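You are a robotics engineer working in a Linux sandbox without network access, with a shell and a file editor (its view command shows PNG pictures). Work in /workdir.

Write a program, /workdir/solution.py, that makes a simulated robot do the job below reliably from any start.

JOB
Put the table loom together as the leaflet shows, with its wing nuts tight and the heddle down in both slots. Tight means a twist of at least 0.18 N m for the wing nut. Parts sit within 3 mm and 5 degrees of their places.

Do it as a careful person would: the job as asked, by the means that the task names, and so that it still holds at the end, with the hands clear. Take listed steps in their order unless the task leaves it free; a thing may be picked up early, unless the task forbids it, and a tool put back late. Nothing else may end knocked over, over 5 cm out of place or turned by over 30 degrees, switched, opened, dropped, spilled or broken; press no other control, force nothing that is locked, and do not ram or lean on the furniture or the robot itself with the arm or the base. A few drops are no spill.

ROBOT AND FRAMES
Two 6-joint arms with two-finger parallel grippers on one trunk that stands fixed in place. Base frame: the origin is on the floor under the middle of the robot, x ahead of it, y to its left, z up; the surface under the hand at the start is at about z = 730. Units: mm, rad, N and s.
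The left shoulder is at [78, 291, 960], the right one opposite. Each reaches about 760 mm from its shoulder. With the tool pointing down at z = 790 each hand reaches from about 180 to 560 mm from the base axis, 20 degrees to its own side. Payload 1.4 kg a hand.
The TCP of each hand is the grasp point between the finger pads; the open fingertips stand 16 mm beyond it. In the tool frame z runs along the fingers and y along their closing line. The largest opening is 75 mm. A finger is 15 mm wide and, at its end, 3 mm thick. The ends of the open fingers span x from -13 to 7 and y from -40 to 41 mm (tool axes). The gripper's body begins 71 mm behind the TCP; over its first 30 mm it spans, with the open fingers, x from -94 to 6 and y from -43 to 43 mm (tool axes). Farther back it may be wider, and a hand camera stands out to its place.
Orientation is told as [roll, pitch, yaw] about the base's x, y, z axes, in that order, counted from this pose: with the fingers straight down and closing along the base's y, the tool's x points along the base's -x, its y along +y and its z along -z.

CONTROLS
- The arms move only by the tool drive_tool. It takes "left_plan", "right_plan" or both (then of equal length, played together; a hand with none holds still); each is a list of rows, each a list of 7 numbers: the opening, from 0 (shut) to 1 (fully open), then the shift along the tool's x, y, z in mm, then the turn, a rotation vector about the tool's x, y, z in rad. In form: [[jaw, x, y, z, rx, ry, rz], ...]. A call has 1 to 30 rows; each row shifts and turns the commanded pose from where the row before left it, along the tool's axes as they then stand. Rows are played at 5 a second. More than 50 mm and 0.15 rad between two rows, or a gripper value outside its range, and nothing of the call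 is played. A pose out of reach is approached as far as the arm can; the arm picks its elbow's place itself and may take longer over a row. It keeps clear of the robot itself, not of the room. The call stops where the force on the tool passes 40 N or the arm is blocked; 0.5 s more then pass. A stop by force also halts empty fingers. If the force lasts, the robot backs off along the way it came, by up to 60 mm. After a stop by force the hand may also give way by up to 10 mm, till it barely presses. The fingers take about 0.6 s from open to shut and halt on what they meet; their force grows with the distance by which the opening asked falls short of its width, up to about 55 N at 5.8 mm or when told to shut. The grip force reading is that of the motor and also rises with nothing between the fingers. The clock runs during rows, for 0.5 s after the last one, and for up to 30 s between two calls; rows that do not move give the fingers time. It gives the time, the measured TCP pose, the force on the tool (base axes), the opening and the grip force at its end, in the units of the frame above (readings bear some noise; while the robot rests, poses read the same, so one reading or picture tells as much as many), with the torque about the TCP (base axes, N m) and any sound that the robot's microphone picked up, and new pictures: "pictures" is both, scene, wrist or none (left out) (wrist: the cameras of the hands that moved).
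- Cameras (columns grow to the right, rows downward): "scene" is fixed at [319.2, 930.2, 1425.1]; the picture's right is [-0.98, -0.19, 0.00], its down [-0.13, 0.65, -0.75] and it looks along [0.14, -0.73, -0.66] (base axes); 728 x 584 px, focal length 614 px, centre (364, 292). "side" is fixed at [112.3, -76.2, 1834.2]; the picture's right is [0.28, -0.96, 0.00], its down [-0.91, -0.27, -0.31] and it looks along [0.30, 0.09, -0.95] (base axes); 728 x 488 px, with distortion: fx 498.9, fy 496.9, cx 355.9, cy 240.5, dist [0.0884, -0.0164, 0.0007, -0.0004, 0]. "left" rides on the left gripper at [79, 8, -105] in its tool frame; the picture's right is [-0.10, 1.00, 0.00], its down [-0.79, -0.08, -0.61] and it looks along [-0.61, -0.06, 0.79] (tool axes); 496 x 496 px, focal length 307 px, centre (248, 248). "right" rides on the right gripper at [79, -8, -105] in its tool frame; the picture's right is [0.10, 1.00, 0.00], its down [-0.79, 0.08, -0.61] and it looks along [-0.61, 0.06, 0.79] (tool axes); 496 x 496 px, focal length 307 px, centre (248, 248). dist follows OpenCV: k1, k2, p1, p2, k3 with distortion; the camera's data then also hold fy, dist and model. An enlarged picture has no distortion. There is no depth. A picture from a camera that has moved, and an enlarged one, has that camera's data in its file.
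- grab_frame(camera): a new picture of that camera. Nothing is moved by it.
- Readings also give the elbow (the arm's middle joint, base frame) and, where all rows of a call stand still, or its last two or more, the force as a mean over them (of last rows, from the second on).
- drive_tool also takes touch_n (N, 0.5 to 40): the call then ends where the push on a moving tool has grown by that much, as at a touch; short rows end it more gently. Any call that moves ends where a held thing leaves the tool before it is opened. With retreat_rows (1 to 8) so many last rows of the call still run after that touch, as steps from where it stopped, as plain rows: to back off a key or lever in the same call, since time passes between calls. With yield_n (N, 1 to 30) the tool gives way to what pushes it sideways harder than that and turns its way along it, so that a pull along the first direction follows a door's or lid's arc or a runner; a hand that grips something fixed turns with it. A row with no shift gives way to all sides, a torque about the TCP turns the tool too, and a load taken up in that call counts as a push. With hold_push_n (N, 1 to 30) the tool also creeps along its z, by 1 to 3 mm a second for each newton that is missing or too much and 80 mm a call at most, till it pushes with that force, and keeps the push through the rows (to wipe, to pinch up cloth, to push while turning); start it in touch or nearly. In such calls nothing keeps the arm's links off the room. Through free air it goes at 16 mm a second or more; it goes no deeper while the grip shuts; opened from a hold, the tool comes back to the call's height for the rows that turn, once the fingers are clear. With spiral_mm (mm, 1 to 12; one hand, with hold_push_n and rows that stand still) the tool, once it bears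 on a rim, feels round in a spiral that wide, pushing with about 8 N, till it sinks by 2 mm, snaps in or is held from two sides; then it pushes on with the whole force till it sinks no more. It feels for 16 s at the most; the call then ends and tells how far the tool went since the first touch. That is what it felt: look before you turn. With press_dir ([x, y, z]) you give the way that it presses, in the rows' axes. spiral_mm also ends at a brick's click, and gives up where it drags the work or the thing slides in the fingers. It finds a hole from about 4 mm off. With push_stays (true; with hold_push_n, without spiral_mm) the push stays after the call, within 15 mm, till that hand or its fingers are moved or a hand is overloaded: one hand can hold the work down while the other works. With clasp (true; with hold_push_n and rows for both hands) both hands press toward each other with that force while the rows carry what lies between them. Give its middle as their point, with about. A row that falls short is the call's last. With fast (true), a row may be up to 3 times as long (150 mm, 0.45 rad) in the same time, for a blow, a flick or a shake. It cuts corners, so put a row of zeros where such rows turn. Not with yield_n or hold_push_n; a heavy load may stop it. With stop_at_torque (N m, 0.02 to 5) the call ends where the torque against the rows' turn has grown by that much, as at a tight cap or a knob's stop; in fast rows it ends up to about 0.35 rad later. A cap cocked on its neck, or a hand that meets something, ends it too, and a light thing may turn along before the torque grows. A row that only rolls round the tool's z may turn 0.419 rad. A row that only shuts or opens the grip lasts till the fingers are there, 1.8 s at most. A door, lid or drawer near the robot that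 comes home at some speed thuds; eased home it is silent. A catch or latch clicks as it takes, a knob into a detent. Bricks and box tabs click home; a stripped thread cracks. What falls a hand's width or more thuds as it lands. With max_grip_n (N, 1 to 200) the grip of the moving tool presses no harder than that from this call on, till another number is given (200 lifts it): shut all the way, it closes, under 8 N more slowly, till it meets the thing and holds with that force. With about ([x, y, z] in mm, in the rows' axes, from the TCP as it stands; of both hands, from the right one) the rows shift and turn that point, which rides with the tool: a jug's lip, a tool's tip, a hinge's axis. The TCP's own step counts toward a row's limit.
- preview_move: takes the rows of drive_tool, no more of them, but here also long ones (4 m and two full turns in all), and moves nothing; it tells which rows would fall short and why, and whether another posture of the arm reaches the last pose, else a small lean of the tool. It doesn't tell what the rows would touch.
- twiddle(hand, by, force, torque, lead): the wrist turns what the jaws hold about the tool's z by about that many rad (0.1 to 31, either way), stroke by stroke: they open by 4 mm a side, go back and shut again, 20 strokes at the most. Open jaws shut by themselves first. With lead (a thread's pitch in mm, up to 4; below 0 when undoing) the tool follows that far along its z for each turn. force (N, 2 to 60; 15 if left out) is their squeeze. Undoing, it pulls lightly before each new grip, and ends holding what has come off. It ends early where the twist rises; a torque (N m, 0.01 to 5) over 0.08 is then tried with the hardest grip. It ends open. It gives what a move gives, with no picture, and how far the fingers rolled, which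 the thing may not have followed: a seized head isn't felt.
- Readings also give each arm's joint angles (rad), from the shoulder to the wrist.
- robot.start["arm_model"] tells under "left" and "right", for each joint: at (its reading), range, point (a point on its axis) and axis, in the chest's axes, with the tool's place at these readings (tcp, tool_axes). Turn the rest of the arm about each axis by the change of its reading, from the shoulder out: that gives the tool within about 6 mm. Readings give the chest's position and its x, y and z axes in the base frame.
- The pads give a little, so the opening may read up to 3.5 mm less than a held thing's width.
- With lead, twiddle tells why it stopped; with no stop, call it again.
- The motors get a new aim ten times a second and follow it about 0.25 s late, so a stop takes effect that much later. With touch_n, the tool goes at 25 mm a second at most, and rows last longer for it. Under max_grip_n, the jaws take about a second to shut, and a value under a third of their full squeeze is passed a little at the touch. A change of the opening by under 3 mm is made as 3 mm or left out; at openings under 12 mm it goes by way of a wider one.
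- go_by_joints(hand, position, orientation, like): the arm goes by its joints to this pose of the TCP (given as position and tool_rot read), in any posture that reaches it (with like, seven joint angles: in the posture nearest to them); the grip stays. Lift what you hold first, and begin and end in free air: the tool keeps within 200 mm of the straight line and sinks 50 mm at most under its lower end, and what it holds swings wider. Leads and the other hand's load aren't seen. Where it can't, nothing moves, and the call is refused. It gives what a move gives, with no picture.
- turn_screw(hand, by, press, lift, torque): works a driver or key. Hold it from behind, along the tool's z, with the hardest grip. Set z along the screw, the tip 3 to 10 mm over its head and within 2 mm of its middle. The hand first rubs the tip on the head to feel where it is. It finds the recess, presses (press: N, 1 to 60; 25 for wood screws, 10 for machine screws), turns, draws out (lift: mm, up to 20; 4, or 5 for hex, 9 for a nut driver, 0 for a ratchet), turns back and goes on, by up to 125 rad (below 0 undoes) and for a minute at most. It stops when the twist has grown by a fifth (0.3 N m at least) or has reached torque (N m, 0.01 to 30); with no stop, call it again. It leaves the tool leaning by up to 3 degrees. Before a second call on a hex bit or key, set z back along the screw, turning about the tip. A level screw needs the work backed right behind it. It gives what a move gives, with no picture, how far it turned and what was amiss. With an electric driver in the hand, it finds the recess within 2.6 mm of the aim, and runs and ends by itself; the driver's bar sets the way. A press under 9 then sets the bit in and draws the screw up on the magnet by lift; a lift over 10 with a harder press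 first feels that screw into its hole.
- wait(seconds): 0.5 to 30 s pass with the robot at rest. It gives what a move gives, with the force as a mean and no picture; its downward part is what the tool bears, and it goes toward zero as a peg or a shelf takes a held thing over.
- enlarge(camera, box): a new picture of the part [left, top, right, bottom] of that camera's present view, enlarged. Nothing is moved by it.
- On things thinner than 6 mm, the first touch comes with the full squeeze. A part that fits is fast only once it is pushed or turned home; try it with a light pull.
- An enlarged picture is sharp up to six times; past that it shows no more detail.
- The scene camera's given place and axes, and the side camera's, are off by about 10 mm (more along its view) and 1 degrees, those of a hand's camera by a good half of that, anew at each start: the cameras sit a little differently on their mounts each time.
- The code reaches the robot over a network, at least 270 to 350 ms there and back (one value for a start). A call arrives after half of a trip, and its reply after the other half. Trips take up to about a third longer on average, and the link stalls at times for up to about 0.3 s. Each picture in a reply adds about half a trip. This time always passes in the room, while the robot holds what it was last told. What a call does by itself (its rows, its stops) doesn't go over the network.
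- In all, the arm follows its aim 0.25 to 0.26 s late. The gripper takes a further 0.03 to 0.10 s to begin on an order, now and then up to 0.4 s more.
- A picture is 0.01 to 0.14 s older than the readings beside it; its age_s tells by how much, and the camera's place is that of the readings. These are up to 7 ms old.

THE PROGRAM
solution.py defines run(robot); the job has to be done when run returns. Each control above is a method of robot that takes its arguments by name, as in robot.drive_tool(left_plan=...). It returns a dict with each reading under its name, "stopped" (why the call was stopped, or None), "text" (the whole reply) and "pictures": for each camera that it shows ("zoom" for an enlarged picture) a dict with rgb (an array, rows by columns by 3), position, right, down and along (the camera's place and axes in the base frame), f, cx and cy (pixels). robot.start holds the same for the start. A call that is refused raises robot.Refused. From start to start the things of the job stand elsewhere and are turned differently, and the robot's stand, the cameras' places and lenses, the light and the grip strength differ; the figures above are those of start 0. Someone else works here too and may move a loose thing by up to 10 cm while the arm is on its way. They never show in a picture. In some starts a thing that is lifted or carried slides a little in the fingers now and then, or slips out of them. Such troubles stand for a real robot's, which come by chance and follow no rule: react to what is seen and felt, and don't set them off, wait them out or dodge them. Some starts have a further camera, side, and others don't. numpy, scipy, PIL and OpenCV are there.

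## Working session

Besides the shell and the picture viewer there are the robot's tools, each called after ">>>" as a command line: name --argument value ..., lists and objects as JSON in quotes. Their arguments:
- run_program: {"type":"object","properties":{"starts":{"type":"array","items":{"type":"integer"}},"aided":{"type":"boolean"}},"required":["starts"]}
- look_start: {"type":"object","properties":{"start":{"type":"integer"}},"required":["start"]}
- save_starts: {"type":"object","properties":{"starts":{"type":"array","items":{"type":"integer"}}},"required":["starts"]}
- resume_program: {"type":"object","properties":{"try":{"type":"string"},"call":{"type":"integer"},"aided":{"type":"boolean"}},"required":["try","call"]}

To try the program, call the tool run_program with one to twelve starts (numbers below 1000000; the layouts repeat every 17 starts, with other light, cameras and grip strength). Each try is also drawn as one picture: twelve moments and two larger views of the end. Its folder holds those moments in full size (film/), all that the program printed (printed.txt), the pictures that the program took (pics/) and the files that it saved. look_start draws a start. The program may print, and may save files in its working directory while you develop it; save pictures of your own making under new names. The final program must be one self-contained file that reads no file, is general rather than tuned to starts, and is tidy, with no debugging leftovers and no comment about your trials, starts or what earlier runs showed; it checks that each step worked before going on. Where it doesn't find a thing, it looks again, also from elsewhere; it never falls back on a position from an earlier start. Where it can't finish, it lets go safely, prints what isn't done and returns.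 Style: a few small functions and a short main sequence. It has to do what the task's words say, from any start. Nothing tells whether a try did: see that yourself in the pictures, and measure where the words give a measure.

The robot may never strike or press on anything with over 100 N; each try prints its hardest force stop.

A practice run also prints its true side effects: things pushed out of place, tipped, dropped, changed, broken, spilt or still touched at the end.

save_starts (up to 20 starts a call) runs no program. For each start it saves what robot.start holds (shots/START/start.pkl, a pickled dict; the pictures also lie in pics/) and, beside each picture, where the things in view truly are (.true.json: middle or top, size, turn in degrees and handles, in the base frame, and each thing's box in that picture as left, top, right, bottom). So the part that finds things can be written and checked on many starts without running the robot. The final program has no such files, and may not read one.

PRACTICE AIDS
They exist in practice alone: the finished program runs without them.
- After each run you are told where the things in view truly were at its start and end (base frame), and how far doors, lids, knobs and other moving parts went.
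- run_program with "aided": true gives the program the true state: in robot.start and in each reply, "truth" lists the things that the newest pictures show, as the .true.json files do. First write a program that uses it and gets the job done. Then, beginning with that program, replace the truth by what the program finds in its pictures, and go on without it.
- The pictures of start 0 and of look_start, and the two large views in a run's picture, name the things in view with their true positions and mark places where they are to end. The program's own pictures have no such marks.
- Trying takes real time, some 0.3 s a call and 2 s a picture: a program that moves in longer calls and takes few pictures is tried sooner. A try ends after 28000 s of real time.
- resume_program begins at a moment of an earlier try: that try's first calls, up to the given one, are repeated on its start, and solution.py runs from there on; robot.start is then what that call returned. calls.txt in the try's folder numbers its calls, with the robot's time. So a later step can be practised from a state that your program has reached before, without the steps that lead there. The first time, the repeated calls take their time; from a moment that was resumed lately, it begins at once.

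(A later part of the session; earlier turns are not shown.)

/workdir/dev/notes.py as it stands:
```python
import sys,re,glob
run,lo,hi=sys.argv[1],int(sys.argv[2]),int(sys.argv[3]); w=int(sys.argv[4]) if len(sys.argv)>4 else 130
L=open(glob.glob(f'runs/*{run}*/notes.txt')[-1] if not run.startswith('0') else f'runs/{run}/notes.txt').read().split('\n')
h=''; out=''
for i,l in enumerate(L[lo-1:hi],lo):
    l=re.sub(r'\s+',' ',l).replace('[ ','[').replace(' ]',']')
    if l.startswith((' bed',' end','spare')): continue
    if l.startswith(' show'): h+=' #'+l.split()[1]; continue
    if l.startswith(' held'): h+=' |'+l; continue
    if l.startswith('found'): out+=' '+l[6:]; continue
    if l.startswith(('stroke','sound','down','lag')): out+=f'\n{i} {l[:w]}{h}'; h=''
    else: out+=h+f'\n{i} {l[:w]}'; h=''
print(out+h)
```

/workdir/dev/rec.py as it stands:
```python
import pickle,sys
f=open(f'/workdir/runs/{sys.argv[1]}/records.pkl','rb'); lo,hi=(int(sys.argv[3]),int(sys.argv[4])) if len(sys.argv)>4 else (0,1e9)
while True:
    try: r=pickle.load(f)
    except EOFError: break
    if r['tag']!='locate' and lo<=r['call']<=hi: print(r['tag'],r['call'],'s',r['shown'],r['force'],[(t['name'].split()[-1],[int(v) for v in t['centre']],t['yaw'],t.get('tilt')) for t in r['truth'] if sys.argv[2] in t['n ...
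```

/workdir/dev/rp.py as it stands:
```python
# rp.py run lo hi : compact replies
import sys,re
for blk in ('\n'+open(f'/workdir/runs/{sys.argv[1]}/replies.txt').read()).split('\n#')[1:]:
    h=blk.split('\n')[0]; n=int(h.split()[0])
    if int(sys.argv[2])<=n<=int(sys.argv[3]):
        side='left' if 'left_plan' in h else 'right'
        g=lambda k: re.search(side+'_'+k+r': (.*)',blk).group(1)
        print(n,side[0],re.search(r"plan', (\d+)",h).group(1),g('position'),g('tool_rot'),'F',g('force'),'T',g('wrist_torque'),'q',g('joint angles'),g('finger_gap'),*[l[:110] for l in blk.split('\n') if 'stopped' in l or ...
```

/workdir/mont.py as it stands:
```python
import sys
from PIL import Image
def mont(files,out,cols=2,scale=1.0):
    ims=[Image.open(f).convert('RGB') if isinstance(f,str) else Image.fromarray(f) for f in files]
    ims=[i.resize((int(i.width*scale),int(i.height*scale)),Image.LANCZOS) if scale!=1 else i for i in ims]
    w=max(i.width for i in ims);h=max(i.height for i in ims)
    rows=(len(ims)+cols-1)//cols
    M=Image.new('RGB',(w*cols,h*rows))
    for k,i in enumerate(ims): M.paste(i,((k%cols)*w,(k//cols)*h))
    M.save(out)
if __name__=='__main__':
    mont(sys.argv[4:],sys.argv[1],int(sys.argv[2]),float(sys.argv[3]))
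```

```bash
cd /workdir; python dev/notes.py 046_start1791 105 121 120 | cut -c1-135;python dev/rp.py 046_start1791 156 172 | cut -c1-190; python dev/notes.py 046_start1791 595 612 120 | cut -c1-135;  python dev/rp.py 046_start1791 635 654 | cut -c1-190;  python dev/notes.py 046_start1801 637 646 120 | cut -c1-135;  python dev/rp.py 046_start1801 670 683 | cut -c1-190
```

```text
105 PLAN riser right [645. -202.] [549. -79. 750.] 0.68 0.86 call 156 t 2986.97
106 inspect riser [-11.27 -3.16 -15.59] 5.25 0.72 0.03 #20
108 inspect riser [10.76 2.94 6.9] 7.83 0.75 0.64 #21
110 at grasp [11.25 3.65 -0.04] [-7.28 -1.55 -22.02] F [-5.7, -0.9, 3.7]
111 inspect riser [-0.19 2.98 0.08] -4.19 0.74 0.65 #22
113 at grasp [-3.61 0.94 -14.96] [-10.85 -3.73 -24.13] F [-0.1, -0.4, 1.4]
114 inspect riser [-0.14 -0.26 0.27] -3.98 0.75 0.62 #23
116 at grasp [-0.1 -0.28 -13.12] [-9.02 -3.36 -22.48] F [0.4, -1.0, 1.9]
117 inspect riser [0.53 -2.54 -0.] -4.52 0.75 0.63 #24
119 at grasp [3.61 0.29 -8.07] [-5.98 -0.53 -17.15] F [-6.6, -1.5, 0.7]
120 TROUBLE the hand does not get at the riser call 173 bed[464, 27, 770] -90/0; riser[380, -78, 757] -48/0; riser[379, 132,
157 r 30 [636.7, -192.2, 869.2] [-0.005, -0.482, -0.002] F [1.2, 1.0, -1.9] T [0.03, 0.08, 0.07] q [0.199, 1.265, 0.0, 0.291, 1.114, 1.669, 0.178] 75.0
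158 r 5 [633.4, -195.0, 793.1] [-0.01, -0.457, -0.002] F [14.4, 3.7, -1.7] T [0.01, 0.07, 0.05] q [0.195, 1.208, 0.0, 0.702, 0.784, 1.669, 0.178] 75.0
161 r 17 [638.3, -195.1, 785.4] [0.012, -0.546, -0.007] F [-1.3, -0.4, 1.7] T [0.03, 0.02, -0.04] q [0.192, 1.115, 0.0, 0.946, 0.541, 1.662, 0.171] 44.1
162 r 14 [628.7, -199.0, 753.4] [0.013, -0.534, -0.01] F [-5.7, -0.9, 3.7] T [-0.09, -0.02, -0.1] q [0.188, 1.127, 0.0, 1.051, 0.436, 1.66, 0.171] 44.1
165 r 21 [643.3, -193.1, 768.9] [0.018, -0.545, -0.014] F [-0.1, -0.4, 1.4] T [-0.02, 0.02, 0.02] q [0.194, 1.171, 0.0, 0.901, 0.531, 1.66, 0.178] 44.1
168 r 18 [639.7, -192.1, 767.1] [0.017, -0.543, -0.01] F [0.4, -1.0, 1.9] T [0.0, 0.05, -0.01] q [0.195, 1.159, 0.0, 0.934, 0.513, 1.66, 0.178] 44.1
171 r 18 [636.3, -195.2, 762.0] [0.012, -0.529, -0.01] F [-6.6, -1.5, 0.7] T [-0.02, 0.02, -0.02] q [0.192, 1.161, 0.0, 0.946, 0.513, 1.66, 0.176] 44.1

595 PLAN nut right [655. -130.] [383. 131. 804.] 0.9 1.56 call 635 t 4412.9
596 inspect nut [4.04 6.69 -4.67] 0.96 0.67 0.59 #140
598 HALT stopped in row 10 (right hand): the force on the tool passed its limit at 40 N (the readings are from after the sto
599 inspect nut [7.59 1.38 1.29] -1.46 0.62 0.51 #141
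601 at grasp [17.43 4.76 -5.64] [-3.41 -0.66 -5.42] F [8.3, 2.1, 0.0]
602 inspect nut [-1.28 2. -0.89] -10.27 0.57 0.54 #142
604 at grasp [17.23 6.46 -1.94] [13.25 2.16 -1.24] F [-22.8, -5.2, 5.8]
605 inspect nut [0.58 0.49 -0.72] 0.18 0.64 0.58 #143
607 at grasp [8.13 2.9 -2.09] [13.36 3.21 -1.52] F [-28.6, -8.5, 7.7]
608 HALT stopped in row 14 (right hand): the force on the tool passed its limit at 40 N (the readings are from after the sto
609 inspect nut [1.4 -0.81 -0.5] -0.04 0.68 0.57 #144
611 at grasp [7.3 1.65 -2.02] [0.15 0.31 -0.02] F [-8.4, -1.3, 2.2]
612 TROUBLE the hand does not get at the nut call 654 bed[464, 27, 770] -90/0; riser[379, -78, 757] -48/0; riser[379, 132, 7
635 l 6 [550.3, 134.8, 852.8] [-0.028, -0.208, 1.307] F [3.2, -1.5, 0.0] T [-0.02, -0.04, -0.03] q [0.307, 1.143, 0.0, 0.553, 1.426, 1.778, 1.611] 48.3
636 l 30 [335.1, 401.8, 995.9] [0.082, -0.005, 0.817] F [6.2, -0.3, 2.4] T [0.06, -0.03, 0.05] q [-0.375, 0.265, 0.0, 1.463, 1.445, 1.648, 0.442] 48.3
637 l 15 [196.3, 420.0, 998.0] [0.011, 0.058, 0.595] F [3.5, 0.6, 0.9] T [0.07, -0.01, 0.02] q [-0.686, -0.126, 0.0, 1.883, 1.44, 1.587, -0.089] 48.3
638 r 30 [606.6, -239.2, 918.9] [0.009, -0.539, 0.729] F [-1.4, -0.1, -0.2] T [-0.01, 0.08, -0.08] q [0.054, 0.93, 0.0, 0.747, 1.033, 1.236, -0.604] 74.8
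639 r 10 [646.6, -127.5, 820.8] [-0.056, -0.639, 1.044] F [-5.2, -0.8, -0.3] T [-0.05, -0.01, -0.02] q [0.22, 1.267, 0.0, 0.52, 0.846, 1.159, -0.698] 74.8
642 r 14 [651.4, -120.3, 774.3] [-0.056, -0.639, 1.066] F [-8.4, -2.1, 2.0] T [-0.04, -0.07, -0.01] q [0.229, 1.389, 0.0, 0.457, 0.792, 1.154, -0.712] 34.6
643 r 16 [642.5, -124.8, 753.4] [-0.009, -0.605, 1.044] F [8.3, 2.1, 0.0] T [-0.06, 0.07, -0.02] q [0.223, 1.443, 0.0, 0.414, 0.836, 1.148, -0.719] 34.6 stopped in row 10 (right hand): the f
646 r 22 [644.5, -122.8, 754.3] [-0.007, -0.606, 1.009] F [-22.8, -5.2, 5.8] T [-0.06, 0.02, 0.01] q [0.229, 1.44, 0.0, 0.419, 0.819, 1.164, -0.681] 34.4
649 r 22 [654.1, -118.5, 754.3] [-0.002, -0.604, 0.824] F [-28.6, -8.5, 7.7] T [-0.09, -0.05, -0.02] q [0.244, 1.456, 0.0, 0.396, 0.766, 1.255, -0.492] 34.4
652 r 21 [655.8, -118.1, 756.1] [-0.007, -0.609, 0.831] F [-8.4, -1.3, 2.2] T [-0.12, -0.02, -0.03] q [0.246, 1.484, 0.0, 0.333, 0.796, 1.255, -0.496] 34.6 stopped in row 14 (right hand): th

637 PLAN block left [610. 93.] [444. 72. 782.] 0.68 1.41 call 670 t 4709.23
638 inspect block [2.86 -7.53 -1.01] -7.01 0.76 0.65 #151
640 HALT stopped in row 23 (left hand): the force on the tool passed its limit at 40 N (the readings are from after the stop
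641 inspect block [16.49 -3.4 -3.63] -0.08 0.54 0.37 #152
643 at grasp [14.15 -4.8 -31.78] [-0.82 0.81 -2.38] F [0.4, 0.6, 1.7]
644 inspect block [-3.41 -5.66 -7.76] -71.02 0.2 0.15 #153
646 TROUBLE the block is not where it should be call 683 bed[344, 62, 770] 0/0; riser[238, -23, 757] -2/0; riser[449, -24, 7
671 r 30 [324.8, -330.5, 978.0] [0.007, 0.032, 0.168] F [3.6, -0.6, -0.2] T [-0.08, -0.02, 0.06] q [-0.075, 0.169, 0.0, 1.656, 1.349, 1.573, -0.243] 75.1
672 r 17 [196.9, -423.9, 1002.6] [0.005, 0.03, -0.579] F [2.4, -0.4, 1.0] T [-0.05, 0.0, 0.01] q [-0.707, -0.138, 0.0, 1.869, 1.44, 1.569, -0.127] 75.1
673 l 30 [578.4, 212.2, 917.5] [-0.037, -0.435, -0.78] F [-11.7, 1.8, -2.5] T [0.0, -0.04, 0.05] q [0.124, 0.932, 0.0, 0.724, 1.155, 1.281, -0.614] 75.1
674 l 9 [602.3, 91.4, 844.8] [0.023, -0.517, -1.101] F [-1.8, -0.7, 0.6] T [-0.01, 0.06, 0.02] q [0.319, 1.21, 0.0, 0.499, 1.035, 1.232, -0.707] 75.1
677 l 15 [594.4, 90.5, 796.5] [0.007, -0.496, -1.211] F [8.1, -1.7, -0.2] T [0.05, 0.06, 0.0] q [0.319, 1.253, 0.0, 0.593, 0.962, 1.196, -0.826] 42.0
678 l 24 [614.9, 86.1, 793.6] [0.059, -0.527, -1.239] F [0.4, 0.6, 1.7] T [0.03, 0.03, 0.04] q [0.318, 1.368, 0.0, 0.382, 1.004, 1.197, -0.833] 42.0 stopped in row 23 (left hand): the force 
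681 l 28 [627.6, 84.7, 792.6] [0.108, -0.56, -1.265] F [-6.2, 2.0, 6.1] T [0.01, 0.01, 0.05] q [0.312, 1.374, 0.0, 0.391, 0.939, 1.194, -0.838] 42.0
```

```bash
cd /workdir; python dev/rec.py 046_start1801 block 672 684 | cut -c1-220;  python dev/rec.py 046_start1798 nut 672 692 | cut -c1-260; python dev/notes.py 046_start1798 607 622 120 | cut -c1-135; python dev/notes.py 046_start1785 266 269 120 | cut -c1-135;python dev/notes.py 046_start1785 364 436 120 | grep -a "inspect\|TRUE\|PLAN" | cut -c1-135; python dev/rec.py 046_start1785 nut 482 602 | cut -c1-260 | grep -o "^[a-z]* [0-9]*\|('nut', \[[67][^)]*)" | paste -s | cut -c1-1500
```

```text
inspect 675 s 150 [-1.8, -0.7, 0.6] [('bed', [344, 62, 770], 0.0, 0), ('block', [611, 87, 751], -159.0, 0), ('block', [239, 62, 803], 0.0, 0)]
inspect 679 s 151 [0.4, 0.6, 1.7] [('bed', [344, 62, 770], 0.0, 0), ('block', [620, 84, 752], -161.0, 4), ('block', [239, 62, 803], 0.0, 0)]
inspect 682 s 152 [-6.2, 2.0, 6.1] [('bed', [344, 62, 770], 0.0, 0), ('block', [634, 79, 753], -162.0, 16), ('block', [239, 62, 803], 0.0, 0)]
inspect 677 s 138 [0.7, -0.1, 1.3] [('bed', [453, 101, 770], -92.0, 0), ('nut', [372, 210, 807], -43.0, 0), ('nut', [442, -91, 739], 131.0, 0), ('nut', [363, 0, 807], -175.0, 0)]
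inspect 681 s 139 [-2.3, 2.6, 1.4] [('bed', [453, 101, 770], -92.0, 0), ('nut', [372, 210, 807], -43.0, 0), ('nut', [442, -91, 739], 131.0, 0), ('nut', [363, 0, 807], -175.0, 0)]
inspect 684 s 140 [-1.1, 0.8, 1.6] [('bed', [453, 101, 770], -92.0, 0), ('nut', [372, 210, 807], -43.0, 0), ('nut', [442, -91, 739], 131.0, 0), ('nut', [363, 0, 807], -175.0, 0)]
inspect 687 s 141 [-1.6, 1.6, 2.5] [('bed', [453, 101, 770], -92.0, 0), ('nut', [372, 210, 807], -43.0, 0), ('nut', [442, -91, 739], 131.0, 0), ('nut', [363, 0, 807], -175.0, 0)]
inspect 690 s 142 [-3.8, 4.3, 4.0] [('bed', [453, 101, 770], -92.0, 0), ('nut', [372, 210, 807], -43.0, 0), ('nut', [442, -91, 739], 131.0, 0), ('nut', [363, 0, 807], -175.0, 0)]

607 PLAN nut left [448. -92.] [543. 203. 804.] 0.45 1.12 call 672 t 4562.48
608 inspect nut [0.73 -8.69 1.09] -2.94 0.73 0.56 #139
610 inspect nut [0.24 -2.87 -0.33] -0.28 0.69 0.58 #140
612 at grasp [1.08 -4.4 -2.28] [-1.34 -2.09 1.86] F [-2.3, 2.6, 1.4]
613 inspect nut [1.41 -0.75 -0.49] 0.06 0.7 0.59 #141
615 at grasp [2.3 -2.37 -2.31] [-3.01 -0.94 -0.38] F [-1.1, 0.8, 1.6]
616 inspect nut [-13.92 14.27 -6.85] 0.28 0.65 0.57 #142
618 at grasp [-8.92 9.97 -2.42] [-0.16 -2.88 -1.48] F [-1.6, 1.6, 2.5]
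619 inspect nut [9.11 -9.71 -0.66] -0.25 0.7 0.55 #143
621 at grasp [9.41 -8.56 -2.25] [-0.34 -1.43 -2.44] F [-3.8, 4.3, 4.0]
622 TROUBLE the hand does not get at the nut call 691 bed[453, 101, 770] -92/0; riser[363, -1, 757] 63/0; riser[533, -7, 757

266 PLAN nut right [273. -455.] [334. 100. 804.] 0.0 0.11 call 324 t 3518.41
267 inspect nut [3.21 22.47 -1.48] 0.06 0.27 0.18 #58
269 TROUBLE the nut is not where it should be call 329 bed[427, 194, 770] -96/0; riser[523, 289, 757] 11/0; riser[501, 80, 7
364 PLAN nut right [273. -494.] [505. 84. 804.] 0.9 1.0 call 442 t 3947.17
365 inspect nut [1.87 -37.65 -2.97] 0.31 0.25 0.12 #79
378 PLAN nut right [693. -204.] [320. 20. 730.] 1.32 1.61 call 482 t 4020.73
379 inspect nut [-1.61 3.55 -11.09] -0.58 0.61 0.55 #80
381 inspect nut [-0.36 1.69 0.61] -0.24 0.54 0.51 #81
384 inspect nut [-0.42 2.54 -1.89] -0.31 0.58 0.58 #82
387 inspect nut [0.32 -0.29 -1.57] -0.37 0.6 0.59 #83
390 inspect nut [3.45 -9.33 0.4] -3.6 0.31 0.16 #84
405 PLAN nut right [693. -202.] [320. 20. 730.] 1.91 2.22 call 535 t 4118.83
406 inspect nut [-0.04 -0.83 -10.93] 7.87 0.67 0.64 #85
408 inspect nut [-0.34 2.08 -0.77] 0.05 0.63 0.54 #86
411 inspect nut [0.13 3.17 -1.29] 0.31 0.63 0.56 #87
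426 PLAN nut right [696. -206.] [320. 40. 730.] 2.28 2.53 call 586 t 4211.2
427 inspect nut [0.3 -1.24 -10.49] 3.53 0.73 0.59 #88
429 inspect nut [-0.2 3.5 -0.7] 0.53 0.65 0.56 #89
432 inspect nut [-0.19 1.7 -0.74] 0.17 0.62 0.55 #90
inspect 485	('nut', [619, 37, 739], 157.0, 0)	('nut', [755, -104, 739], 136.0, 0)	inspect 489	('nut', [619, 37, 739], 157.0, 0)	('nut', [755, -104, 739], 136.0, 0)	inspect 492	('nut', [619, 37, 739], 157.0, 0)	('nut', [755, -104, 739], 136.0, 0)	inspect 495	('nut', [619, 37, 739], 157.0, 0)	('nut', [755, -104, 739], 136.0, 0)	inspect 498	('nut', [619, 37, 739], 157.0, 0)	('nut', [755, -104, 739], 136.0, 0)	inspect 538	('nut', [619, 37, 739], 157.0, 0)	('nut', [755, -104, 739], 136.0, 0)	inspect 542	('nut', [619, 37, 739], 157.0, 0)	('nut', [755, -104, 739], 136.0, 0)	inspect 545	('nut', [619, 37, 739], 157.0, 0)	('nut', [755, -104, 739], 136.0, 0)	inspect 589	('nut', [619, 37, 739], 157.0, 0)	('nut', [755, -104, 739], 136.0, 0)	inspect 593	('nut', [619, 37, 739], 157.0, 0)	('nut', [755, -104, 739], 136.0, 0)	inspect 596	('nut', [619, 37, 739], 157.0, 0)	('nut', [755, -104, 739], 136.0, 0)
```

```bash
cd /workdir; python mont.py tmp/m.png 4 0.75 runs/046_start1798/show_14{1,2,3}.jpg runs/046_start1785/show_058.jpg runs/046_start1787/show_{159,160,161}.jpg runs/046_start1801/show_152.jpg; python dev/rp.py 046_start1798 678 690 | cut -c1-190;  python dev/rec.py 046_start1787 nut 704 719 | cut -c1-260 | head -3
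```

```text
679 l 14 [442.3, -76.6, 767.1] [0.007, -0.222, -0.895] F [0.4, -0.7, 0.2] T [0.05, 0.02, 0.03] q [0.782, 1.306, 0.0, 0.578, 1.037, 1.553, -0.112] 35.0
680 l 17 [448.3, -85.2, 747.5] [0.007, -0.23, -0.897] F [-2.3, 2.6, 1.4] T [-0.03, 0.0, -0.01] q [0.784, 1.466, 0.0, 0.33, 1.115, 1.552, -0.11] 35.0
683 l 21 [448.5, -88.1, 747.6] [0.009, -0.243, -0.906] F [-1.1, 0.8, 1.6] T [0.01, -0.01, 0.06] q [0.787, 1.445, 0.0, 0.374, 1.082, 1.552, -0.115] 35.0
686 l 20 [447.9, -87.6, 753.2] [0.007, -0.236, -0.9] F [-1.6, 1.6, 2.5] T [-0.07, -0.06, 0.0] q [0.787, 1.482, 0.0, 0.278, 1.148, 1.552, -0.11] 35.0
689 l 22 [436.5, -77.1, 747.1] [0.005, -0.231, -0.893] F [-3.8, 4.3, 4.0] T [-0.08, -0.01, -0.05] q [0.789, 1.276, 0.0, 0.717, 0.918, 1.552, -0.103] 35.0
inspect 705 s 158 [-0.1, 1.1, 1.4] [('bed', [340, 183, 770], -12.0, 0), ('nut', [255, 289, 807], 65.0, 0), ('nut', [204, -159, 739], 37.0, 0), ('nut', [460, 244, 807], -63.0, 0)]
inspect 709 s 159 [0.5, -1.2, 11.7] [('bed', [340, 183, 770], -12.0, 0), ('nut', [255, 289, 807], 65.0, 0), ('nut', [204, -159, 739], 37.0, 0), ('nut', [460, 244, 807], -63.0, 0)]
inspect 712 s 160 [-0.8, -0.8, 9.6] [('bed', [340, 183, 770], -12.0, 0), ('nut', [255, 289, 807], 65.0, 0), ('nut', [204, -159, 739], 37.0, 0), ('nut', [460, 244, 807], -63.0, 0)]
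```

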